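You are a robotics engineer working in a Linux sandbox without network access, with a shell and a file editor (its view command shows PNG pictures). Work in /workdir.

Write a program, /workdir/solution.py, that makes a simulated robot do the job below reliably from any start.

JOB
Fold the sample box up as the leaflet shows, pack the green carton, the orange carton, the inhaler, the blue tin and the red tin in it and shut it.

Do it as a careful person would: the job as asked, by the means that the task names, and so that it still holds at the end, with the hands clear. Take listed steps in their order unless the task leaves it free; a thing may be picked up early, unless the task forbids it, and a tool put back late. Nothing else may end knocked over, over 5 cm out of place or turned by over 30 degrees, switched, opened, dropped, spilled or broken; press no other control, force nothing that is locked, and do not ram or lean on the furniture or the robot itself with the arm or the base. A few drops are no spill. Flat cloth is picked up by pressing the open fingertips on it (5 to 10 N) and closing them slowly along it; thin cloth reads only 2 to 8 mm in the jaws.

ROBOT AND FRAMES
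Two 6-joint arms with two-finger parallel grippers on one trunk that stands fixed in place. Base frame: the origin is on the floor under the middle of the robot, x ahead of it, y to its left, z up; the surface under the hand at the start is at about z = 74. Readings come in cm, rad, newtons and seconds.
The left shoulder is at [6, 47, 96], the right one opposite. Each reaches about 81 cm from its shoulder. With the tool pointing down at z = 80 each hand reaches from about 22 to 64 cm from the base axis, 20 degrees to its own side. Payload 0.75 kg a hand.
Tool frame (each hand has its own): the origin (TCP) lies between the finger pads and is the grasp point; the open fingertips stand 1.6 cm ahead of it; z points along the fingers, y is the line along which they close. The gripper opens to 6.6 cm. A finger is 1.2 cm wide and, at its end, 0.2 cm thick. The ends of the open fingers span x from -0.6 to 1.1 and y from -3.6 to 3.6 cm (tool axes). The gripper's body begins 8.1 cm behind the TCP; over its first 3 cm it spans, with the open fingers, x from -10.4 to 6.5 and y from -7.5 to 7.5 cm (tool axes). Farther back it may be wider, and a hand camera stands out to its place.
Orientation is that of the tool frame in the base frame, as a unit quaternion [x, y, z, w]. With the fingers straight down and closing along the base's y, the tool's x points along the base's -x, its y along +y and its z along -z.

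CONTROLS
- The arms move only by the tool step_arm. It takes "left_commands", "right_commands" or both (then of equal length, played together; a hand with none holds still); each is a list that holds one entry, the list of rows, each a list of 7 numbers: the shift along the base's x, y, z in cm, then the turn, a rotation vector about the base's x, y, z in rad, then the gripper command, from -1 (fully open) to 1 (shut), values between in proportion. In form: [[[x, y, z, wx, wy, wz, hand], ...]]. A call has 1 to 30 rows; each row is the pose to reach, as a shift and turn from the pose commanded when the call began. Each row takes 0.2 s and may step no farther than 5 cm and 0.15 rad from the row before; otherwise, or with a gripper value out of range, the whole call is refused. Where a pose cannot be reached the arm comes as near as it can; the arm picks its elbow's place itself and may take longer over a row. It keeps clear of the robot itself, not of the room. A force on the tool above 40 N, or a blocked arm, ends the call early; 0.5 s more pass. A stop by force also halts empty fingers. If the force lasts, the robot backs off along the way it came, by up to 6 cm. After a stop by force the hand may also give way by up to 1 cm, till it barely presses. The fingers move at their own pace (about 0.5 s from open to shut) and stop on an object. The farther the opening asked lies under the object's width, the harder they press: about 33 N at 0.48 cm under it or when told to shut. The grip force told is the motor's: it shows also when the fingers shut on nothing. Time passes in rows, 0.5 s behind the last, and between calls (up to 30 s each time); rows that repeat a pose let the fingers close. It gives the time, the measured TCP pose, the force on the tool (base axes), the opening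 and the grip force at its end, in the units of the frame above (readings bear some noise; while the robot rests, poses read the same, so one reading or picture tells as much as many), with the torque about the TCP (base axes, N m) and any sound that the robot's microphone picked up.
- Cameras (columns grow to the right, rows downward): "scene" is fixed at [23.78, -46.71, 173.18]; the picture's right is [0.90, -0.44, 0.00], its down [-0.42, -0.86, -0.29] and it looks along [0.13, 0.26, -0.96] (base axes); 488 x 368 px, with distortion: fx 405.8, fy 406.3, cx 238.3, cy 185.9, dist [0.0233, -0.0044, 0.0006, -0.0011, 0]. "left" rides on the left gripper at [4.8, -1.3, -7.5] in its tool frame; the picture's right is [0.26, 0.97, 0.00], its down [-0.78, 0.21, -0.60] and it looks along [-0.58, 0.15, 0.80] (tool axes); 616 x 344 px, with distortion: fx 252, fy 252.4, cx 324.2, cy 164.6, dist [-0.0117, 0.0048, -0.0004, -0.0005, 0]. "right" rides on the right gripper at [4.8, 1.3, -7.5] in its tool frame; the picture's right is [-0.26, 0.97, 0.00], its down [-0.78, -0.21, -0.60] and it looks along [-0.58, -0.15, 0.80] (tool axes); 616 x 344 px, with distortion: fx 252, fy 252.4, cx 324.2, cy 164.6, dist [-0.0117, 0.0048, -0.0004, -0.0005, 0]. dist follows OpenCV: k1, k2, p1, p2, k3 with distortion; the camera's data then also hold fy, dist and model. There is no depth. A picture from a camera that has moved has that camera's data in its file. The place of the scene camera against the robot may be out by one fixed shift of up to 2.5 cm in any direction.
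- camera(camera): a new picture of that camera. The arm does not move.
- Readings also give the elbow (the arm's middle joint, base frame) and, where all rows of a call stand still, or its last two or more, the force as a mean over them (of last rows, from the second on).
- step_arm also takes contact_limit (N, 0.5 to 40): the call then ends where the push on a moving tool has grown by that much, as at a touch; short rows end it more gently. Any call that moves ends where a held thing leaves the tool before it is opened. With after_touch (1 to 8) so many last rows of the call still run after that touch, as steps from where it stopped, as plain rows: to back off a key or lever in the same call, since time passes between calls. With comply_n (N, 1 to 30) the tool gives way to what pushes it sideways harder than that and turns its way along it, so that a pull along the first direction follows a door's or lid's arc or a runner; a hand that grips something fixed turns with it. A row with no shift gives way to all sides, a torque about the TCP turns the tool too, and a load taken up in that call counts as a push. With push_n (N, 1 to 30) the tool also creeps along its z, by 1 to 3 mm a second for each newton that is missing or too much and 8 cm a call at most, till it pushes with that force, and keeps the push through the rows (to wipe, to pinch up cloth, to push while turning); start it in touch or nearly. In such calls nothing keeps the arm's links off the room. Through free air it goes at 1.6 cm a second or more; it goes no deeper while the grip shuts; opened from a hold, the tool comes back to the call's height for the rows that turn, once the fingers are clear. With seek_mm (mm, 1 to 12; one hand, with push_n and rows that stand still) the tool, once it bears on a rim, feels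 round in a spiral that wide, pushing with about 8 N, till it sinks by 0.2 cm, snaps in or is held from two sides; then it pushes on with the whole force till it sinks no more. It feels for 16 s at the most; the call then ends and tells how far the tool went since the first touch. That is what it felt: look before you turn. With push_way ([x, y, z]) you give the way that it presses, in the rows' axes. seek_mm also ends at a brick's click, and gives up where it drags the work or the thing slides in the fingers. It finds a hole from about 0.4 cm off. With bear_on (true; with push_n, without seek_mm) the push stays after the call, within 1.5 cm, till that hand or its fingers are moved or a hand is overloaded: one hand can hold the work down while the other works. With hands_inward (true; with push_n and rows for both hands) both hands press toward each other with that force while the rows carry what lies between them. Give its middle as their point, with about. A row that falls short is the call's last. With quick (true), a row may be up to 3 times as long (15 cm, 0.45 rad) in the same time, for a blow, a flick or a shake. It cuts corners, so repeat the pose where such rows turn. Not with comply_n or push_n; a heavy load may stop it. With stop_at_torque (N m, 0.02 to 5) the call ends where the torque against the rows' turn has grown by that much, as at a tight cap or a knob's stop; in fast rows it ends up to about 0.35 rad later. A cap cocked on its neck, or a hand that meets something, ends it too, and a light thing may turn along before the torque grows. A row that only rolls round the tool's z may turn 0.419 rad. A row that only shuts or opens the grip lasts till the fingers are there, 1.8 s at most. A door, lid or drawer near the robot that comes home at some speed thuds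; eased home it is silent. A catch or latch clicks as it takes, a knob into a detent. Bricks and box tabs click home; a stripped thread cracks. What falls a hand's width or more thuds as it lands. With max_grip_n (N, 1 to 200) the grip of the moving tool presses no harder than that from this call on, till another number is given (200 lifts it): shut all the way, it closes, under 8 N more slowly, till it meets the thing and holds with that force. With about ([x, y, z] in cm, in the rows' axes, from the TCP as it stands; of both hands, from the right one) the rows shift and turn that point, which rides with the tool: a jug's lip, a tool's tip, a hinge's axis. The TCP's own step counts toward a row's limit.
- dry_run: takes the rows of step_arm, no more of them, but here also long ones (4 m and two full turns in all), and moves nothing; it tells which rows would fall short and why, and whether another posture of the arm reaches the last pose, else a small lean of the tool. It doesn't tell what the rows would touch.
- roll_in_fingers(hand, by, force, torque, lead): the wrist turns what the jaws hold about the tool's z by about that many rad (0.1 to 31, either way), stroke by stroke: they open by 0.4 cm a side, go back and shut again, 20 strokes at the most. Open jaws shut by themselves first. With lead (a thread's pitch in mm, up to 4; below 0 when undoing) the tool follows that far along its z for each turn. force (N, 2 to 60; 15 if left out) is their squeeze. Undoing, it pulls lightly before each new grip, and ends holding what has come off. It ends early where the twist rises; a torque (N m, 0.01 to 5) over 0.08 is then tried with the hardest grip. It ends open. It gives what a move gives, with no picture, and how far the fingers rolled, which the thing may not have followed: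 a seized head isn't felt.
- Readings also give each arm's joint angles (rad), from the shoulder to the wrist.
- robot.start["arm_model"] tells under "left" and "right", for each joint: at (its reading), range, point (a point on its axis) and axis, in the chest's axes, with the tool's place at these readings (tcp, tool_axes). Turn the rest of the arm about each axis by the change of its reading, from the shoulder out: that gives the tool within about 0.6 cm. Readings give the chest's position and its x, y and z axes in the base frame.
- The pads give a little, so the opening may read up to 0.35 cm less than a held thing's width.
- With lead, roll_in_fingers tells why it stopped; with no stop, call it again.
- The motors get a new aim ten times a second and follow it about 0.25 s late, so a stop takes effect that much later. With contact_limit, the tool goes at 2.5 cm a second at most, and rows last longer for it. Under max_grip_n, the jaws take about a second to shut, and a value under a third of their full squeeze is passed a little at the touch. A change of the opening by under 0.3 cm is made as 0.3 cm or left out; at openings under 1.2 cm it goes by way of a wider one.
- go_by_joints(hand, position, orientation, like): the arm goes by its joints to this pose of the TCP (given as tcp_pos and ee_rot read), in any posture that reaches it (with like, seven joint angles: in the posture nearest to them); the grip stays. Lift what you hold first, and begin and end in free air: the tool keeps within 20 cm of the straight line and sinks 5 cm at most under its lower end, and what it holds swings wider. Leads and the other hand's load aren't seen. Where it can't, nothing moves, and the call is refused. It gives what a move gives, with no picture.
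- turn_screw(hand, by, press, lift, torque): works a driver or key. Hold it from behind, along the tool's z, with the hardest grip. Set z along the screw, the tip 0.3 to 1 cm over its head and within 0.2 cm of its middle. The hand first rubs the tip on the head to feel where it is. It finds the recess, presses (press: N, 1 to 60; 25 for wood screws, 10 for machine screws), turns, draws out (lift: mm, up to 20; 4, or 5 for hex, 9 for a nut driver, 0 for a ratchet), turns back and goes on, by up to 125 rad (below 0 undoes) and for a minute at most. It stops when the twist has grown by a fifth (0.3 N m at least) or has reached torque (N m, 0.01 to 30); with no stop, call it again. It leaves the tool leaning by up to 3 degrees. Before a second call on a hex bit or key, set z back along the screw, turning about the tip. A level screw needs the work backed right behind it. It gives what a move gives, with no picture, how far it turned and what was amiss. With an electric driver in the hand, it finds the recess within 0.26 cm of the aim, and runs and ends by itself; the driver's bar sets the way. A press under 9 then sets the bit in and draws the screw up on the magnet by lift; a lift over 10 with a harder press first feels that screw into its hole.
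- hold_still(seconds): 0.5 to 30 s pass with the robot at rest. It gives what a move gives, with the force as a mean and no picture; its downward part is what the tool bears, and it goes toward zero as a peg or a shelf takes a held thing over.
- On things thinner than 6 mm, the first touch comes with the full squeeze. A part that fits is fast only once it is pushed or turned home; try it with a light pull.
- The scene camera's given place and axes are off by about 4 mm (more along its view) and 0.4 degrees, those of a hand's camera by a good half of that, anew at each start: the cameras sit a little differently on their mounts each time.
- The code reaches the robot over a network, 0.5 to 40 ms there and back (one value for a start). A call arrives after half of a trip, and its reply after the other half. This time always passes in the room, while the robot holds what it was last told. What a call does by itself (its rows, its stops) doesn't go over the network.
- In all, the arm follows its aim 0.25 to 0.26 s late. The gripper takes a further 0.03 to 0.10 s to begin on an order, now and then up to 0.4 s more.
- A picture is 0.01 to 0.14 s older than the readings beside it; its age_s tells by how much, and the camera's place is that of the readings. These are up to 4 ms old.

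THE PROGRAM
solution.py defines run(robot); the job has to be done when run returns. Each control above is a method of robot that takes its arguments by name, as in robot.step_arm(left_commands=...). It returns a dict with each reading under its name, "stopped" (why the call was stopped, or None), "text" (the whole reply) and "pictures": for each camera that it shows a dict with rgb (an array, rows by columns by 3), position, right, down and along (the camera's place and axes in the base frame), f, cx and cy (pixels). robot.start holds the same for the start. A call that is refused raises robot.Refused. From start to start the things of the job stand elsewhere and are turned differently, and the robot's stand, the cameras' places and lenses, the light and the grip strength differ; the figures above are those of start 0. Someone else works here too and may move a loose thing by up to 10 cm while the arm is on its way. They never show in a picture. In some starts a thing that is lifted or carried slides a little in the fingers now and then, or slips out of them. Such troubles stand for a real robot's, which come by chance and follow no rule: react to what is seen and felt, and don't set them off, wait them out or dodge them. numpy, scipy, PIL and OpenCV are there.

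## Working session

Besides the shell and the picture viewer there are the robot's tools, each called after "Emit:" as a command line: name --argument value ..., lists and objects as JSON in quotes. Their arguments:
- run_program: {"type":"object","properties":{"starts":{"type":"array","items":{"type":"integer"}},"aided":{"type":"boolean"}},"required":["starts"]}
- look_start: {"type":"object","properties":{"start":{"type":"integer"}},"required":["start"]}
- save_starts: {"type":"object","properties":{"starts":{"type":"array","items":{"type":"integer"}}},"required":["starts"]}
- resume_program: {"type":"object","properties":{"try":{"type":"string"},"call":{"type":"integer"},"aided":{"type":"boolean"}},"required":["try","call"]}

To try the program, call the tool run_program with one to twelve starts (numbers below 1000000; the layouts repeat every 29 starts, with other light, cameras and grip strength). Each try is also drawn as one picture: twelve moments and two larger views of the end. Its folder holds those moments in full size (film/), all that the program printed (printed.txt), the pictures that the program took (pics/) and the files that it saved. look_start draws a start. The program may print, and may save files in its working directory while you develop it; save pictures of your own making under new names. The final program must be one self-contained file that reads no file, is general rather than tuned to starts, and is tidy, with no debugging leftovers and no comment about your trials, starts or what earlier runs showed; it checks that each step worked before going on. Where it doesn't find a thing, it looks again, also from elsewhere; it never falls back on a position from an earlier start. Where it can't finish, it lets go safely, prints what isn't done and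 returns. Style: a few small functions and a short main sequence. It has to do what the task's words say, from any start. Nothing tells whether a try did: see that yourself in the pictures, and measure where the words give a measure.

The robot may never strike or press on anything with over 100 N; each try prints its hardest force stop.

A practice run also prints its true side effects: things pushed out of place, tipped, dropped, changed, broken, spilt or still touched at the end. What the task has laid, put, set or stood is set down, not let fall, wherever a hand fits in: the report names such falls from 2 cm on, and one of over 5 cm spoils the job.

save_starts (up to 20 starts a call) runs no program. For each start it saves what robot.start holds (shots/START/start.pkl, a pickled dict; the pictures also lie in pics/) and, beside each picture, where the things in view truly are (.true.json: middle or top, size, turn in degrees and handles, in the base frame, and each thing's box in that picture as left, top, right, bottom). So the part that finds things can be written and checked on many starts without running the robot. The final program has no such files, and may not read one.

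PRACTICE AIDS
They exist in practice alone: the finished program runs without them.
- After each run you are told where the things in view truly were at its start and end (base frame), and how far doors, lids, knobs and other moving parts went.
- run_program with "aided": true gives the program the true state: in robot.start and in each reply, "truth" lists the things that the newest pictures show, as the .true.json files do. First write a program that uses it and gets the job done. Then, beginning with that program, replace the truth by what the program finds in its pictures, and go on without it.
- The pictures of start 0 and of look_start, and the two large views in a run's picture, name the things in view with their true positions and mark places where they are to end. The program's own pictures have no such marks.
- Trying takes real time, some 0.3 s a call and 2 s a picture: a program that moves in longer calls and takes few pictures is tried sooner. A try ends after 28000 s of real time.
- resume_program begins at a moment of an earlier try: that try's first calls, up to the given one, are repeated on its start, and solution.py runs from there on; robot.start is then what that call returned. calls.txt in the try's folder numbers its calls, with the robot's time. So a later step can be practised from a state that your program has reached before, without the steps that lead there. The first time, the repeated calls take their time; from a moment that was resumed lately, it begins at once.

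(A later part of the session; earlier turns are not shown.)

```bash
cd /workdir; cat src/p3.py
```

```text
# ---------------------------------------------------------------- pictures

CELL = 0.25     # of the maps that pictures are laid out on


def pixels(pic, q):
    depth = np.maximum(q[..., 2], 1e-3)
    x, y = q[..., 0] / depth, q[..., 1] / depth
    k1, k2, p1, p2 = pic.get('dist', np.zeros(4))[:4]
    r = np.minimum(x * x + y * y, 4)
    d = 1 + k1 * r + k2 * r * r
    return np.stack([pic['f'] * (x * d + 2 * p1 * x * y + p2 * (r + 2 * x * x)) + pic['cx'],
                     pic.get('fy', pic['f']) * (y * d + p1 * (r + 2 * y * y) + 2 * p2 * x * y) + pic['cy']], -1)


def inside(pic, px, margin):
    return ((px > margin) & (px < np.array(pic['rgb'].shape[1::-1]) - 1 - margin)).all(-1)


def grown(mask, size):
    return cv2.dilate(mask.astype(np.uint8), np.ones((size, size))) > 0


class View:
    """A picture, balanced so that the table is grey, and where it shows card (1), table (-1) or neither."""

    def __init__(self, name, pic, belief):
        self.name, self.pic, self.belief = name, pic, belief
        u, _, v = np.linalg.svd(np.array([pic['right'], pic['down'], pic['along']]).T)
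        self.given = pose(u @ v, pic['position'])
        rgb = cv2.GaussianBlur(pic['rgb'].astype(np.float32), (0, 0), 0.8) + 6
        if name not in belief.tint:
            belief.tint[name] = self.table_colour(rgb)
        rgb /= belief.tint[name]
        rgb /= np.percentile(rgb.max(2), 85)
        brown, light = np.log(rgb[..., 0] / rgb[..., 2]), rgb.max(2)
        dark = ((light < 0.5) & (brown < 0.15) | (light < 0.2)).astype(np.uint8)
        self.dark = grown(cv2.morphologyEx(dark, cv2.MORPH_OPEN, np.ones((5, 5))), 7)
        self.card = np.clip(brown / 0.08 - 1.9, np.clip(4 - light / 0.15, -1, 0), 1) * ~grown(dark, 3)
        self.layers = np.dstack([brown, np.log(rgb.mean(2)), self.dark])
        self.brown, self.light, self.green = self.layers[..., 0], light, np.log(rgb[..., 1] / rgb[..., 2]) - brown / 2

    def table_colour(self, rgb):
        """The scene camera sees the table itself; for a hand's camera the colour is told from the blank's."""
        middle, half = ((32, -15, TABLE), 15) if self.name == 'scene' else (self.belief.box()[:3, 3], 8)
        patch = np.vstack([self.map(rgb, middle + Y * y, half) for y in ((-30, 0, 30) if self.name == 'scene' else [0])]).reshape(-1, 3)
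        patch = patch[patch.mean(1) > 0.6 * np.percentile(rgb.mean(2), 90)]
        need(len(patch), 'the table is not to be seen')
        if self.name != 'scene':
            return np.median(patch, 0) / (1.15, 1, 0.835)
        brown = np.log(patch[:, 0] / patch[:, 2])
        return np.median(patch[brown < np.percentile(brown, 15) + 0.12], 0)

    def camera(self, x=None):
        """Where the camera truly was."""
        x, C = self.belief.x if x is None else x, self.given
        if self.name in SIGN:
            sign = SIGN[self.name]
            q = ik(sign, C @ inv(MOUNT[self.name]))
            C = fk(sign, q + x[Belief.JOINTS[self.name]]) @ inv(fk(sign, q)) @ C
        return C @ twist(x[Belief.CAMERA[self.name]])

    def sample(self, layer, points):
        px = np.clip(pixels(self.pic, at(inv(self.camera()), points)), -9, 999).astype(np.float32)
        return cv2.remap(layer.astype(np.float32), px, None, cv2.INTER_LINEAR)

    def map(self, layer, middle, half):
        """A layer of the picture, laid out on the level square about a point."""
        s = np.arange(-half, half + 0.01, CELL)
        return self.sample(layer, np.stack(np.meshgrid(s, s, 0), -1)[:, :, 0] + middle)


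def silhouette(bodies, eye, middle, half):
    """What convex bodies cover of such a map, seen from the eye."""
    mask = np.zeros([int(2 * half / CELL) + 1] * 2, np.uint8)
    for P in bodies:
        P = eye + (P - eye) * (eye[2] - middle[2]) / np.maximum(eye[2] - P[:, 2:], 2)
        cv2.fillConvexPoly(mask, cv2.convexHull((((P - middle)[:, :2] + half) / CELL * 8).astype(np.int32)), 1, shift=3)
    return mask.astype(np.float32)


def seek(views, layers, paint, T, half, span, turns):
    """Slide and turn a template from T till it covers the most evidence. Gives the pose and that area."""
    middle, best = T[:3, 3], (T, -np.inf)
    maps = [(view.map(layer, middle, half + span), view.camera()[:3, 3]) for view, layer in zip(views, layers)]
    for yaw in turns:
        turned, score = T @ lying(0, 0, yaw, 0), 0
        for evidence, eye in maps:
            template = paint(lambda *bodies: silhouette([at(turned, P) for P in bodies], eye, middle, half))
            score = score + cv2.matchTemplate(evidence, template, cv2.TM_CCORR)
        _, top, _, cell = cv2.minMaxLoc(score * CELL ** 2)
        if top > best[1]:
            best = shift(*np.array(cell) * CELL - span, 0) @ turned, top
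    return best


def match(layers, px, n, kind, width, reach):
    """Search along each normal. Gives the offset, whether an edge was found, and whether the place is in view."""
    s = np.arange(-reach - 4, reach + 4.01, 0.5)
    profile = 0
    for o in (-1.5, 0, 1.5):
        m = (px[:, None] + (n[:, None] * s[:, None] + n[:, None, ::-1] * (-o, o)) * width[:, None, None]).astype(np.float32)
        profile = profile + cv2.remap(layers, m, None, cv2.INTER_LINEAR, borderValue=(0, 0, 9)) / 3

    def tap(channel, *offsets):
        return np.array([profile[:, 8 + k:len(s) - 8 + k, channel] for k in offsets])
    flanks = tap(1, -7, 7)
    e = np.choose(kind[:, None], [(tap(0, -3, -2) - tap(0, 2, 3)).mean(0) / 0.1, np.abs(tap(1, -2) - tap(1, 2))[0] / 0.06,
                                  ((flanks.min(0) + flanks.mean(0)) / 2 - tap(1, 0)[0]) / 0.035])
    hidden, s = tap(2, -3, 0, 3).sum(0) > 0.01, s[8:-8]
    peak = (e >= np.roll(e, 1, 1)) & (e > np.roll(e, -1, 1)) & (e > 1) & ~hidden
    score = peak * np.minimum(e, 3) * np.exp(-0.85 * (s / reach) ** 2)
    j, r = score[:, 1:-1].argmax(1) + 1, np.arange(len(px))
    a, b, c = e[r, j - 1], e[r, j], e[r, j + 1]
    seen = ~hidden[:, len(s) // 2]
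    return (s[j] + 0.25 * np.clip((a - c) / np.minimum(a - 2 * b + c, -1e-6), -1, 1)) * width, (score[r, j] > 0) & seen, seen


# ---------------------------------------------------------------- what is known: calibration, box pose, crease angles

class Belief:
    """A Kalman filter over joint offsets, camera mounts, the box's pose and its crease angles."""
    JOINTS = {'right': slice(0, 6), 'left': slice(12, 18)}
    CAMERA = {'right': slice(6, 12), 'left': slice(18, 24), 'scene': slice(24, 30)}
    BOX, ANGLES = slice(30, 33), slice(33, 33 + len(NAMES))

    def __init__(self):
        self.forget()

    def forget(self):
        arm = np.r_[np.array([1, 0.6, 0.6, 2, 1.5, 2.5]) * DEG, [0.3 * DEG] * 3, [0.3] * 3]
        sd = np.r_[arm, arm, [0.5 * DEG] * 3, [1.5] * 3, np.full(3 + len(NAMES), 1e-4)]
        self.x, self.P, self.tint = np.zeros(len(sd)), np.diag(sd ** 2), {}

    def reset(self, index, value, sd):
        self.P[index, :] = self.P[:, index] = 0
        self.x[index], self.P[index, index] = value, sd ** 2

    def place(self, B, sd):
        for k, (value, s) in enumerate(((B[0, 3], sd), (B[1, 3], sd), (heading(B) * DEG, sd / 20))):
            self.reset(self.BOX.start + k, value, s)

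    def expect(self, name, degrees, sd):
        self.reset(self.ANGLES.start + NAMES.index(name), degrees * DEG, sd * DEG)

    def angle(self, name):
        return self.x[self.ANGLES][NAMES.index(name)] / DEG

    def box(self, x=None):
        b = (self.x if x is None else x)[self.BOX]
        return lying(b[0], b[1], b[2] / DEG)

    def frames(self, angles={}):
        return panel_frames([angles.get(name, self.angle(name)) * DEG for name in NAMES])

    def bodies(self, angles={}):
        return [at(T, slab) for T, slab in zip(self.frames(angles), EDGES.slabs)]

    def fit(self, views, reaches, start=None):
        """Fit the card's edges to pictures. Gives, for each edge point in view, its panel and whether it was met."""
        size = len(self.x)
        play = np.concatenate([np.repeat([0.08 * DEG, 0.04] if v.name in SIGN else [0.01 * DEG, 0.01], 3) for v in views])
        W = np.diag(np.r_[np.zeros(size), play ** -2.])
        W[:size, :size] = inv(self.P)
        x0 = np.r_[self.x, 0 * play]
        x, A = x0.copy(), np.zeros((len(views), 6, len(x0)))
        if start is not None:
            x[self.BOX] = *start[:2, 3], heading(start) * DEG

        def eye(i, x):
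            return inv(self.box(x)) @ views[i].camera(x) @ twist(x[size + 6 * i:][:6])
        for i, view in enumerate(views):
            back = inv(eye(i, x))
            for k in np.r_[self.JOINTS.get(view.name, []), self.CAMERA[view.name], self.BOX, size + 6 * i + np.arange(6)]:
                D = back @ eye(i, x + 1e-5 * (np.arange(len(x)) == k))
                A[i, :, int(k)] = np.array([D[2, 1], D[0, 2], D[1, 0], *D[:3, 3]]) / 1e-5
        for reach in reaches:
            rows = []
            for i, view in enumerate(views):
                px, n, kind, width, by_camera, by_angle, panel = EDGES.visible(view.pic, eye(i, x), x[self.ANGLES])
                J = by_camera @ A[i]
                J[:, self.ANGLES] = by_angle
                if len(px):
                    rows.append((J, kind, width, panel, *match(view.layers, px, n, kind, width, reach)))
            need(rows, 'the box is out of sight')
            J, kind, width, panel, offset, found, seen = map(np.concatenate, zip(*rows))
            dx = np.zeros(len(x))
            for k in range(5):
                sd = max(0.7, reach / (2 + k)) * np.sqrt(width)
                w = (found & ((kind == OUTLINE) | (reach <= 10))) / (1 + ((offset - J @ dx) / sd) ** 2) ** 2 / (4 * sd ** 2)
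                H = J.T @ (J * w[:, None]) + W
                dx = np.linalg.solve(H, J.T @ (w * offset) - W @ (x - x0))
            x += dx
        P = inv(H)[:size, :size]
        self.x, self.P = x[:size], (P + P.T) / 2
        return panel[seen], (found & (np.abs(offset - J @ dx) < 1.5 * np.sqrt(width)))[seen]

    def refit(self, views, guesses, fixed, turns):
        """Search for the box and for the guessed angles, then fit. Gives the share of the edges met and the panels missed."""
        for name in NAMES[1:]:
            if name in guesses or abs(self.angle(name)) > 1:
                self.expect(name, guesses.get(name, self.angle(name)), 0.5 if name in fixed else 3)
        for span, turns in ((12, turns), (1, range(-2, 3))):
            self.place(find_blank(views, self, self.box(), span, turns)[0], 0.4)
            for name, guess in guesses.items():
                self.expect(name, find_angle(views, self, name, guess), 6)
        panel, met = self.fit(views, (7, 5, 4, 3, 3))
        seen, hit = (np.bincount(panel, w, len(NAMES)) for w in (None, met))
        return met.mean(), [name for name, n, k in zip(NAMES, seen, hit) if k < 0.35 * n - 2 and name not in ('base', *fixed)]

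    def update(self, views, guesses, fixed, least):
        """Fit new pictures, searching anew for what is missed. Nothing is kept unless the `least` share of the edges is met."""
        results, turns = [(least, self.x, self.P)], range(-24, 25, 4)
        for _ in range(3):
            self.x, self.P = results[0][1].copy(), results[0][2].copy()
            share, missed = self.refit(views, guesses, fixed, turns)
            results.append((share - 0.01 * len(results), self.x, self.P))
            if share < 0.5 and len(turns) < 20:
                turns = range(-90, 91, 4)
            elif set(missed) <= set(guesses):
                break
            guesses = {**{name: self.angle(name) for name in missed}, **guesses}
        self.share, self.x, self.P = max(results, key=lambda result: result[0])
        return self.share > least


# ---------------------------------------------------------------- finding things

DRAWINGS = np.array([(22.2, -15, 2, 4.5), (22.2, -5, 1.7, 4.5), (22.2, 5.2, 1.8, 4.4), (21.4, 15.3, 2.1, 4.6),
                     (13.6, -15.1, 3.6, 3.8), (13.1, -5.4, 3.4, 2.6), (13.3, 4.9, 2.7, 2.6), (13.8, 15.1, 2.3, 4.5),
                     (4.9, 10.1, 3.7, 4), (4.5, -10, 4, 3.2)])       # on the leaflet: up, left, half height, half width


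def block(x, y, z):
    return np.array(list(product(x, y, z)), float)


def disc(radius, z):
    return np.array([(*polar(angle, radius), height) for angle in range(0, 360, 20) for height in z])


BOARD = block((-8, 8), (-14, 14), (-0.9, 0))


def find_blank(views, belief, B, span, turns):
    """The pose of the box near B, by its silhouette, and the area of card that this covers."""
    bodies = belief.bodies()
    return seek(views, [v.card for v in views], lambda draw: draw(*bodies), B, 36, span, turns)


def find_angle(views, belief, name, guess):
    """The angle of a crease, by the box's silhouette."""
    B, angles = belief.box(), np.arange(-30, 135, 3.)
    middle = at(B, (0, -6, 0))
    maps = [(view.map(view.card, middle, 36), view.camera()[:3, 3]) for view in views]
    score = -0.002 * (angles - guess) ** 2
    for k, angle in enumerate(angles):
        bodies = [at(B, P) for P in belief.bodies({name: angle})]
        score[k] += sum(np.vdot(card, silhouette(bodies, eye, middle, 36)) for card, eye in maps) * CELL ** 2
    return angles[score.argmax()]


def find_leaflet(views):
    """The frame on the table under the middle of the leaflet's lower edge, x toward its back; None if unseen."""
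    layers = [np.where(view.dark, 0, 1 + np.clip(view.brown, -0.1, 0.2)) for view in views]

    def rate(frames, flat):
        points, score = at(frames, np.c_[flat[:, 0] * 0.5, flat[:, 1], 0.8 + flat[:, 0] * 0.866]), 0
        for view, layer in zip(views, layers):
            value = view.sample(layer, points).reshape(len(frames), len(DRAWINGS), 2, -1)
            contrast = (value[:, :, 0] - value[:, :, 1]).mean(2) - value.std(3).mean(2)
            score = score + (np.maximum(contrast, 0) * (value.min((2, 3)) > 0.8)).sum(1)
        return score

    def best(frames, directions):
        ring = np.array([polar(a, r) for r in (0.6, 1.35) for a in directions])
        flat = (DRAWINGS[:, None, :2] + DRAWINGS[:, None, 2:] * ring).reshape(-1, 2)
        score = batched(lambda some: rate(some, flat), frames)
        return frames[score.argmax()], score.max()
    T, _ = best(lying(*lattice(np.arange(41, 72, 1.2), np.arange(-50, 5, 1.6), np.arange(-33, 34, 3))), (45, 135, 225, 315))
    for step in (0.4, 0.15):
        s = np.arange(-4, 5) * step
        T, score = best(T @ lying(*lattice(s, s, 2.5 * s), 0), range(0, 360, 30))
    return T, score


def find_board(views):
    """The pose of the top of the blue-grey board that the samples lie on."""
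    def paint(draw):
        return 2 * draw(BOARD) - grown(draw(BOARD), 13)
    layers = [np.clip(-v.brown / 0.05 - 2.4, -1, 1) * np.clip(v.light / 0.1 - 3, 0, 1) * (v.brown < 0.45) * (v.green > -0.08)
              * ((v.light < 0.8) | (v.brown > -0.06)) for v in views]
    T = lying(47, 15, 0, TABLE + 0.9)
    for span, turns in ((22, range(0, 180, 6)), (2, range(-5, 6))):
        T, area = seek(views, layers, paint, T, 19, span, turns)
    return T, area


def find_edge(views):
    """How far ahead the table begins."""
    light = np.max([view.map(view.light, (30, -15, TABLE), 20) for view in views if view.name == 'scene'], 0)
    return 10 + CELL * np.argmax(np.percentile(light, 60, axis=0) > 0.6)


class Sample:
    """A thing to pack: its hue, its parts and white label, where and how wide it is gripped, and its place in the box."""

    def __init__(self, name, hue, parts, label, grip, width, slot):
        self.name, self.hue, self.parts, self.label = name, np.array(hue), parts, label
        self.grip, self.width, self.slot, self.round = grip, width, slot, not label
        self.points = np.vstack(parts + label)

    def layers(self, view, T):
        """Where a picture shows this thing's colour (lettering filled in) or another, where white, and its colour alone."""
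        along, across = np.tensordot([self.hue, self.hue[::-1] * (-1, 1)], [view.brown + 0.15, view.green], 1) / norm(self.hue)
        colour = np.clip(np.minimum(along / norm(self.hue) - 0.3, 0.04 + 0.2 * along - np.abs(across)) / 0.1, 0, 1) * (view.light > 0.15)
        letter = 2 * int(0.5 * view.pic['f'] / norm(view.given[:3, 3] - T[:3, 3]) + 0.5) + 1
        colour = cv2.morphologyEx(colour, cv2.MORPH_CLOSE, cv2.getStructuringElement(cv2.MORPH_ELLIPSE, (letter, letter)))
        white = np.clip(view.light / 0.1 - 8, -1, 1) * (np.hypot(view.brown + 0.12, view.green) < 0.25)
        return np.dstack([colour - 0.3 * (1 - colour), white - colour, colour])

    def paint(self, draw):
        body, label = draw(*self.parts), draw(*self.label)
        return np.dstack([np.maximum(body - label, 0), 0.3 * label, body - grown(body, 9)])

    def find(self, view, T, span, room):
        """Its pose within `span` of T, and how well it shows there (about 1 at best)."""
        layers = [self.layers(view, T)]
        for span, turns in ((span, range(0, 360, 15)), (1.5, range(-12, 13, 2))):
            T = lying(*T[:2, 3], heading(T), room.floor(T[:3, 3]))
            T, area = seek([view], layers, self.paint, T, 8, span, [0] if self.round else turns)
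        whole = inside(view.pic, pixels(view.pic, at(inv(view.camera()) @ T, self.points)), 3).all()
        return T, area / np.prod(np.ptp(self.points, axis=0)[:2]) * (whole and room.before_leaflet(T[:3, 3]) > 0)


SAMPLES = (
    Sample('green carton', (-0.15, 0.38), [block((-3.1, 3.1), (-1.8, 1.8), (0, 1.8))], [block((-3.1, 3.1), (-1.7, 0.2), [1.8])],
           (0, 0), 3.6, (4.7, 1.5)),
    Sample('orange carton', (1.6, 0.1), [block((-2.8, 2.8), (-1.6, 1.6), (0, 1.8))], [block((-2.8, 2.8), (-1.5, 0.1), [1.8])],
           (0, 0), 3.2, (0.2, 1.5)),
    Sample('inhaler', (-0.28, -0.42), [block((-3.55, 2), (-2, 0.4), (0, 1.9)), block((-3.55, -1.7), (0, 2), (0.2, 1.7))],
           [block((-1.3, 1.7), (-1.4, -0.2), [1.9]), block((2.1, 3.55), (-1.5, -0.1), [1.3])], (0, -0.8), 2.4, (-4.6, 1.3)),
    Sample('blue tin', (-0.75, -0.08), [disc(1.9, (0, 1.8))], [], (0, 0), 3.8, (2.6, -4)),
    Sample('red tin', (0.9, -0.38), [disc(1.7, (0, 1.8))], [], (0, 0), 3.4, (-2.4, -4.3)))
```

```bash
cd /workdir; cat src/p4.py
```

```text
# ---------------------------------------------------------------- moving

OPEN, TIP = 6.6, np.array([0.2, 0, 1.6])
DOWN = np.diag([-1., 1, -1])
HULL = np.array([*product([0.2], (-3.5, 3.5), [1.6]), *product((-2.5, 2.5), (-7.5, 7.5), (-8.1, -10.5)),
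                 *product((6.5, -10.4), (-2.5, 2.5), (-8.1, -12)), *product((-4.5, 4.5), (-4.5, 4.5), [-22])])
SAG = np.array([0.145, 0.145, 0.145, 0.6, 0.45, 0.6]) * DEG     # a joint's give, for each N m of the arm's weight
SOFT = np.array([0.19, 0.19, 0.19, 0.6, 0.5, 0.6]) * DEG        # and for each N m of a push
STICK = np.array([0.13, 0.22, 0.25, 0.2, 0.24, 0.19]) * DEG     # what friction holds back without load
RUB = np.array([0.05, 0.09, 0.055, 0.1, 0.1, 0.1]) * DEG        # and for each N m


def loads(sign, q, push, finger):
    """The joints' torques from the arm's weight, and from a push of the fingertip that lies `finger` along y."""
    F = [shift(6, -47 * sign, 96)] + chain(sign, q)
    p = np.array([T[:3, 3] for T in F])
    axes = np.array([T[:3, :3] @ axis for T, axis in zip(F, (Z * sign, Y, Y, Z * sign, Y, Z * sign))])

    def torques(last, point, force):
        return (axes * np.cross(point - p[:6], force)).sum(1) * (np.arange(6) <= last) / 100
    weight = torques(1, p[1:3].mean(0), -7.8 * Z) + torques(2, p[2:4].mean(0), -7.8 * Z)
    return weight + torques(5, at(F[6], -11 * Z), -8.3 * Z), torques(5, at(F[6], TIP + finger * Y), -push)


class Arm:
    """Moves the true tool along poses, leading each joint by what its give and its friction hold back."""

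    def __init__(self, robot, belief, side):
        self.robot, self.belief, self.side, self.sign = robot, belief, side, SIGN[side]
        self.reading, self.width = robot.start, robot.start[side + '_gripper_width']
        self.wanted, self.drag, self.push = self.joints(), np.zeros(6), np.zeros(3)
        self.aim = fk(self.sign, self.wanted - SAG * loads(self.sign, self.wanted, self.push, 0)[0])
        self.crept, self.clicks = False, 0

    def joints(self):
        return np.delete(self.reading[self.side + '_joint angles'], 2)

    def offsets(self):
        return self.belief.x[Belief.JOINTS[self.side]]

    def pose(self):
        return fk(self.sign, self.joints() + self.offsets())

    @property
    def goal(self):
        return fk(self.sign, self.wanted + self.offsets())

    def opening(self):
        return self.reading[self.side + '_gripper_width']

    def rows(self, stops, speed, push, finger, free):
        """For each row: the pose to command, the opening, the joint angles meant, and the state of their friction."""
        rows, A, w0, drag, pushed = [], self.goal, self.width, self.drag, self.push
        q0 = self.joints() if free else self.wanted
        for stop in stops:
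            B, w1 = stop if isinstance(stop, tuple) else (A, stop) if np.isscalar(stop) else (stop, w0)
            d, r = B[:3, 3] - A[:3, 3], rotvec(B[:3, :3] @ A[:3, :3].T)
            for f in fractions(max(norm(d) / (0.2 * speed), norm(r) / min(0.13, 0.02 * speed), norm(push - pushed) / 10,
                                   abs(w1 - w0) / (0.2 * speed))):
                q = ik(self.sign, between(A, B, f)) - self.offsets()
                weight, load = loads(self.sign, q, pushed + (push - pushed) * f, finger)
                lead = -SOFT * load if push.any() else q - q0
                drag, q0 = np.clip(drag + lead / (0.1 * DEG), -1, 1), q
                aim = fk(self.sign, q - SAG * weight - SOFT * load + drag * (STICK + RUB * np.abs(weight)))
                last = rows[-1][0] if rows else self.aim
                far = max(norm(aim[:3, 3] - last[:3, 3]) / 4.8, norm(rotvec(aim[:3, :3] @ last[:3, :3].T)) / 0.14)
                rows += [(between(last, aim, g), w0 + (w1 - w0) * f, q, drag) for g in fractions(far)]
            A, w0, pushed = B, w1, push
        return rows

    def move(self, *stops, speed=12, push=(0, 0, 0), finger=0, free=False, rest=0, holding=False, **options):
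        """Go through the stops: poses, openings, or (pose, opening). Fails if the robot stops short."""
        push = np.array(push, float)
        rows = self.rows(stops, speed, push, finger, free)
        rows += rows[-1:] * max(rest, int(rows[-1][1] != (rows[-2][1] if rows[1:] else self.width)))
        rows = [(T, w, q, drag) for (T, _, q, drag), w in zip(rows, [self.width] + [row[1] for row in rows])]
        while rows:
            part, rows = rows[:30], rows[30:]
            commands = [[*(T[:3, 3] - self.aim[:3, 3]), *rotvec(T[:3, :3] @ self.aim[:3, :3].T),
                         float(np.clip(1 - 2 * w / OPEN, -1, 1))] for T, w, _, _ in part]
            self.reading = self.robot.step_arm(**{self.side + '_commands': [commands]}, **options)
            (self.aim, self.width, self.wanted, self.drag), self.push = part[-1], push
            self.clicks += self.reading.get('heard', '').count('click')
            stopped = self.reading['stopped']
            if stopped or 'out of reach' in self.reading['text']:
                self.wanted, self.push = self.joints(), np.zeros(3)
                self.aim = fk(self.sign, self.wanted - (0 if stopped else SAG * loads(self.sign, self.wanted, self.push, 0)[0]))
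                slipped = re.search(r'row (\d+).*left the tool', stopped or '')
                need(slipped and not holding)
                rows = part[max(0, min(int(slipped[1]), len(part)) - 2):] + rows
        self.crept |= 'push_n' in options
        if free:
            read, meant = fk(self.sign, self.joints()), fk(self.sign, self.wanted)
            miss = np.clip(read[:3, 3] - meant[:3, 3], -1.5, 1.5) * (0.35, 0.35, 0.9 if self.crept else 0.35)
            self.aim = pose(self.aim[:3, :3] @ rot(0.35 * rotvec(meant[:3, :3].T @ read[:3, :3])), self.aim[:3, 3] + miss)
            self.crept = False

    def press(self, *stops, force=13, rub=0, **options):
        """Move while bearing down on the table; rub is the push that it takes to slide."""
        push = rub - (force + 2) * Z
        if push[2] < self.push[2] - 7:
            self.move(self.goal, push=push, finger=options.get('finger', 0))
        self.move(*stops, push=push, push_n=force, push_way=[0, 0, -1], **options)

    def land(self, T, finger=0):
        """Let the fingertips sink gently onto what lies under them at T."""
        self.move(shift(0, 0, 0.7) @ T, free=True)
        self.press(self.goal, force=4, finger=finger, rest=4)
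        self.aim, self.wanted = shift(0, 0, -0.7) @ self.aim, ik(self.sign, T) - self.offsets()

    def follow(self, *stops, tries=2, speed=6, **options):
        """Move against a load, leaning into it by as much as the tool trails."""
        for _ in range(tries):
            self.move(*stops, speed=speed, **options)
            miss, stops = fk(self.sign, self.joints())[:3, 3] - fk(self.sign, self.wanted)[:3, 3], (self.goal,)
            if norm(miss) < 0.15:
                break
            self.aim = shift(*miss * min(0.7, 0.4 / norm(miss))) @ self.aim

    def settle(self, tolerance=0.2):
        """In free air: correct till the tool is where it is meant to be."""
        for _ in range(4):
            if norm(self.pose()[:3, 3] - self.goal[:3, 3]) < tolerance:
                break
            self.move(self.goal, free=True)

    def route(self, T, over, start=None):
        """Up till the hand is `over` the table, across while rolling the way the wrist can, and down to T."""
        def raised(P):
            return shift(0, 0, max(0, TABLE + over - at(P, HULL)[:, 2].min())) @ P
        A, B = raised(self.goal if start is None else start), raised(T)
        qa, qb = ik(self.sign, A), ik(self.sign, B)
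        return [raised(pose(fk(self.sign, qa + (qb - qa) * f)[:3, :3], between(A, B, f)[:3, 3])) for f in np.linspace(0, 1, 5)] + [T]

    def travel(self, T, width=OPEN, over=9.5, **options):
        way = self.route(T, over)
        self.move(way[0], *[(P, width) for P in way[1:]], free=True, speed=20, **options)

    def let_go(self, away=0):
        """Open a little and lift the hand from wherever it has got to, going `away` from the robot's body."""
        self.width = self.opening()
        self.move((shift(away, 0, 0) @ self.pose(), min(OPEN, self.width + 1.5)), max_grip_n=200)
        self.move(shift(0, 0, 1.5) @ self.pose())
        self.move(shift(0, 0, 8) @ self.goal, free=True)


class Room:
    """What stands about: the robot's platform, the table's near edge, the leaflet and the board with the samples on it."""

    def __init__(self):
        self.edge, self.leaflet, self.board, self.load = 0, lying(46, -22, 0), lying(99, 99, 0), 1.9

    def before_leaflet(self, P):
        x, y, z = np.moveaxis(at(inv(self.leaflet), P), -1, 0)
        return np.max([np.maximum(z - 0.8, 0) * 0.5 - x * 0.866, np.abs(y) - 23, z - 28], 0)

    def gap(self, P):
        """About how far points are from the leaflet and the board."""
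        x, y, z = np.moveaxis(at(inv(self.board), P), -1, 0)
        off = np.maximum(np.abs(x) - 8, np.abs(y) - 14)
        return np.min([self.before_leaflet(P), np.maximum(off, z), np.maximum(off + 1.3, z - self.load)], 0)

    def floor(self, p):
        return TABLE + (0.9 if (np.abs(at(inv(self.board), p))[:2] < (8, 14)).all() else 0.15)

    def for_hand(self, sign, T):
        """The room, in cm, that an arm has to spare along a run of tool poses (the last axis of the batch)."""
        P, q, tip = at(T, HULL), ik(sign, T), T[..., :3, 3]
        jump = np.abs(np.diff(q, axis=-2, prepend=q[..., :1, :])).max(-1)
        return np.min([self.gap(P).min(-1), np.maximum(P[..., 0] - 19, P[..., 2] - 85).min(-1),
                       np.maximum(P[..., 0] - self.edge - 1, 9 * (P[..., 2] - TABLE - 0.6)).min(-1),
                       59.1 - norm(wrist(sign, T), axis=-1), np.hypot(tip[..., 0] - 6, tip[..., 1] + 47 * sign) - 27,
                       15 * (np.minimum(q - LIMITS[0], LIMITS[1] - q)[..., [0, 1, 3, 4, 5]].min(-1) - 0.06),
                       15 * (q[..., 4] - 0.12), 15 * (np.pi - jump)], 0).min(-1)

    def for_box(self, B, points):
        """The room that the box has to spare at B."""
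        P = at(B, points)
        platform = P[..., 0] - np.where(P[..., 2] > TABLE + 2, 17, 11)
        return np.minimum(np.minimum(self.gap(P), platform).min(-1), B[..., 0, 3] - self.edge - 3)
```

```bash
cd /workdir; cat src/p5.py
```

```text
# ---------------------------------------------------------------- looking, and making room for a step

SIDES = (1, -1)


def tool(z, y, tip, offset=0):
    """The tool pose whose fingers point along z and close along y; tip lies `offset` along y from between their ends."""
    z = unit(z)
    y = unit(y - z * (z @ y))
    R = np.array([np.cross(y, z), y, z]).T
    return pose(R, tip - R @ (TIP + Y * offset))


def jaws(side, tilt, width, x, z=CARD, lean=0):
    """The hand with one fingertip at (x, 0, z) and the other `width` from it, `tilt` degrees above the x axis."""
    c, s = polar(tilt)
    return tool((s, -np.tan(lean * DEG), -c), -side * np.array([c, 0, s]), np.array([x, 0, z]), side * width / 2)


def crease(name, along=0):
    """The frame on the table at a flat panel's crease, x pointing outward."""
    _, point, axis, _ = PANELS[name]
    out = np.cross(Z, axis)
    return pose(np.array([out, np.cross(Z, out), Z]).T, np.array([*point, 0.]) + np.abs(axis) * along)


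class Stance:
    """The ways in which an arm can do a step, each given by its extreme tool poses in the box frame."""

    def __init__(self, side, poses, *choices, slack=0):
        self.side, self.choices, self.slack = side, list(product(*choices)), slack
        self.poses = np.array([poses(*choice) for choice in self.choices])

    def keep(self, wanted):
        self.choices, self.poses = [choice for choice, ok in zip(self.choices, wanted) if ok], self.poses[wanted]

    def room(self, room, B):
        return room.for_hand(SIGN[self.side], B[..., None, None, :, :] @ self.poses) + self.slack

    def spare(self, room, places):
        return batched(lambda B: self.room(room, B).max(-1), places)


class Job:
    """The arms, and what is known of the box and the room."""

    def __init__(self, robot):
        self.robot, self.belief, self.room = robot, Belief(), Room()
        self.right, self.left = Arm(robot, self.belief, 'right'), Arm(robot, self.belief, 'left')
        self.angle, self.box, self.locked, self.views, self.seen = self.belief.angle, self.belief.box, False, [], {}

    def view(self, name):
        return View(name, self.robot.camera(camera=name)['pictures'][name], self.belief)

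    def park(self, arm):
        """Out of the other arm's way, with the camera on the box."""
        x, y = self.box()[:2, 3]
        if arm is self.left:
            arm.travel(pose(rot(X * -15 * DEG) @ rot(Z * -80 * DEG) @ DOWN, (30, y + 37, 98)), over=14)
        else:
            arm.travel(pose(rot(Z * 85 * DEG) @ DOWN, (33, y - 30, 101)), over=22)

    def overlook(self, arm, point, height=15, backs=(9, 5, 0)):
        """Hold the hand upright where its camera sees this point of the box."""
        R, point = rot(Z * heading(arm.goal @ pose(DOWN)) * DEG) @ DOWN, at(self.box(), point)
        home = np.array([6 - point[0], -47 * arm.sign - point[1], 0])
        places = np.array([pose(R, (*point[:2], TABLE + height) + R[:, 0] * back + unit(home) * nearer)
                           for nearer in (0, 4, 8, -4, 12) for back in backs])
        arm.travel(places[np.minimum(self.room.for_hand(arm.sign, places[:, None]), 1).argmax()])

    def look(self, guesses={}):
        """Find the box again, if need be from elsewhere; guesses are the likely angles of the creases just worked on."""
        for least in (0.55, 0.5, 0.3):
            self.views = [self.view(name) for name in ('scene', 'left', 'right')]
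            if self.belief.update(self.views, guesses, LOCKED if self.locked else (), least):
                return
            self.release()
            self.park(self.left)
            self.park(self.right)
        raise Failed('the box cannot be made out')

    def points(self):
        F = self.belief.frames()[EDGES.panel[::5]]
        return at(F, EDGES.point[::5, None])[:, 0]

    def choose(self, stance):
        """The way of doing a step that has room and needs the least roll of the wrist."""
        arm = getattr(self, stance.side)
        roll = np.abs(ik(arm.sign, self.box() @ stance.poses[:, 0])[:, 5] - arm.joints()[5])
        score = np.minimum(stance.room(self.room, self.box()), 1.5) - 0.05 * roll - 0.02 * np.arange(len(roll))
        return stance.choices[score.argmax()]

    def make_room(self, *stances, later=()):
        """Carry the box to where these steps have room, and the later ones too if that can be."""
        for _ in range(2):
            now = min(stance.room(self.room, self.box()).max() for stance in stances)
            plan = now < 0.3 and plan_carry(self, stances, later, now)
            if not plan:
                return
            carry(self, *plan)
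            self.look()

    def attempts(self, count, what, done, act, guesses=dict):
        """Act till a step is done. After a failed move the hands let go, and the box is looked at anew."""
        for _ in range(count):
            if done():
                return
            try:
                act()
            except Failed:
                self.release()
                self.look(guesses())
        need(done(), what)

    def release(self):
        for arm in (self.left, self.right):
            for away in (0, 2, 3):
                with suppress(Failed):
                    if at(arm.pose(), HULL)[:, 2].min() < TABLE + 9:
                        arm.let_go(away)
                    break


def pinches(job):
    """Poses in the box frame for pinching a side wall that stands."""
    return [crease(name, along) @ jaws(side, 0, 0, 2.6 * np.cos(job.angle(name) * DEG), 2.6)
            for name in ('far side', 'near side') if job.angle(name) > 65 for along in (0, -2.5) for side in SIDES]


def plan_carry(job, stances, later, now):
    """The grip and the way to the best place for the box; None if no place is better than the present one."""
    room, start, points = job.room, job.box(), job.points()
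    G = np.array(pinches(job) or [jaws(side, 0, OPEN, -OPEN / 2) for side in SIDES])
    B = lying(*lattice(np.arange(24, 47), np.arange(-33, -3, 1.5), np.arange(-35, 36, 5) if pinches(job) else heading(start)))
    free = batched(lambda some: room.for_box(some, points), B)
    B, free = B[free > 0.3], free[free > 0.3]
    spare = np.min([stance.spare(room, B) for stance in stances] + [free + 1], 0)
    keep = spare > max(now + 0.3, min(spare.max() - 1.5, 0.6))
    if not keep.any():
        return None
    B, free, spare = B[keep], free[keep], spare[keep]
    score = 3 * np.minimum(spare, 2.2) + 0.3 * np.minimum(free, 3) - 0.02 * np.abs(heading(B) - heading(start))
    score -= 0.03 * norm(B[:, :2, 3] - start[:2, 3], axis=1)
    for stance in later:
        ahead = stance.spare(room, B)
        score += 0.5 * np.clip(ahead, -2, 2.2) + (ahead > 0.8)
    for goal in B[np.argsort(-score)[:200]]:
        for via in (between(start, goal, 0.5), lying(goal[0, 3], start[1, 3], heading(goal)),
                    lying(start[0, 3], goal[1, 3], heading(start))):
            way = np.array([between(P, Q, f) for P, Q in ((start, via), (via, goal)) for f in fractions(5)])
            hand = room.for_hand(1, np.r_[[start], way][None] @ G[:, None])
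            if room.for_box(way, points).min() > min(0.2, room.for_box(start, points) - 0.2) and hand.max() > -1:
                return G[np.minimum(hand, 2).argmax()], via, goal


def carry(job, grip, via, goal):
    """Slide the box over the table: by a side wall or, while none stands, with the fingertips pressed on its floor."""
    arm, start = job.right, job.box()
    job.belief.place(max(start, goal, key=lambda B: B[1, 3]), 1)
    job.park(job.left)
    job.belief.place(start, 1)
    arm.travel(shift(0, 0, 3.5) @ start @ grip, 3 if pinches(job) else OPEN)
    if pinches(job):
        arm.move(start @ grip, 0, max_grip_n=200)
        arm.move(via @ grip, goal @ grip, speed=8, holding=True)
        arm.move(3, shift(0, 0, 4) @ goal @ grip, free=True)
    else:
        arm.land(start @ grip)
        arm.press(via @ grip, goal @ grip, force=5, speed=6, rub=4 * unit(goal[:3, 3] - start[:3, 3]))
        arm.move(shift(0, 0, 3) @ arm.goal, free=True)
    job.belief.place(goal, 1)
    job.overlook(arm, (0, 0, 0))


# ---------------------------------------------------------------- the survey at the start

def viewpoints(job, arm, count, rng):
    """Move the arm through varied poses from which its camera sees the blank."""
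    for _ in range(20000):
        R = rot((*rng.uniform(-0.6, 0.6, 2) * (1 if arm is job.right else 1.5), 0)) @ rot(Z * rng.uniform(-1.7, 1.7)) @ DOWN
        sight = R @ (-0.42, -0.15 * arm.sign, 0.9)
        target = at(job.box(), (*rng.uniform(-6, 6, 2), 0)) + Y * (6 if arm is job.left else -2)
        T = pose(R, target - sight * rng.uniform(22, 30) - R @ MOUNT[arm.side][:3, 3])
        turned = norm(rotvec(R @ arm.goal[:3, :3].T))
        if sight[2] < -0.7 and 0.6 < turned < 1.5 and at(T, HULL)[:, 2].min() > TABLE + 8:
            way = np.array(arm.route(T, 8))
            if job.room.for_hand(arm.sign, way[-1:]) > 3 and job.room.for_hand(arm.sign, way[2:]) > 0:
                arm.travel(T, over=8)
                count -= 1
                yield job.view(arm.side)
        if not count:
            return


def calibrate(job, rng):
    """Find the blank and calibrate the arms and cameras on its edges. Gives the views; none if it was hidden or moved."""
    belief = job.belief
    belief.forget()
    job.left.travel(pose(DOWN, (30, 26, 100) + rng.uniform(-2, 2, 3)), over=20)
    job.right.travel(pose(rot(Z * 70 * DEG) @ DOWN, (32, -48, 102) + rng.uniform(-2, 2, 3)), over=20)
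    views = [job.view('scene')]
    B, area = find_blank(views, belief, lying(35, -18, 0), 22, range(-45, 46, 5))
    if area < 300:
        return []
    belief.place(B, 4)
    job.room.leaflet = shift(-2, 0, 0) @ find_leaflet(views)[0]
    belief.fit(views, (10, 7, 4, 3), find_blank(views, belief, B, 5, range(-6, 7, 2))[0])
    for arm, count in ((job.right, 8), (job.left, 6)):
        for view in viewpoints(job, arm, count, rng):
            belief.fit([view], (14, 10, 7, 4, 3, 3), find_blank([view], belief, job.box(), 6, range(-8, 9, 2))[0])
            views.append(view)
        job.park(arm)
        views += [job.view('scene'), job.view(arm.side)]
    first, last = (find_blank([view], belief, job.box(), 12, range(-24, 25, 2))[0] for view in (views[0], views[-2]))
    return views if norm(first[:3, 3] - last[:3, 3]) + 0.2 * abs(heading(first) - heading(last)) < 1.2 else []


def survey(job):
    """Find the blank, the table's edge, the leaflet and the board."""
    room, rng = job.room, np.random.default_rng(1)
    views = calibrate(job, rng) or calibrate(job, rng) or calibrate(job, rng)
    need(views, 'the blank is not to be seen')
    room.edge, room.leaflet = find_edge(views), find_leaflet(views)[0]
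    room.board = find_board([view for view in views if view.name == 'scene'] + views[-1:])[0]
    job.belief.update(views[-2:], {}, (), 0.5)
```

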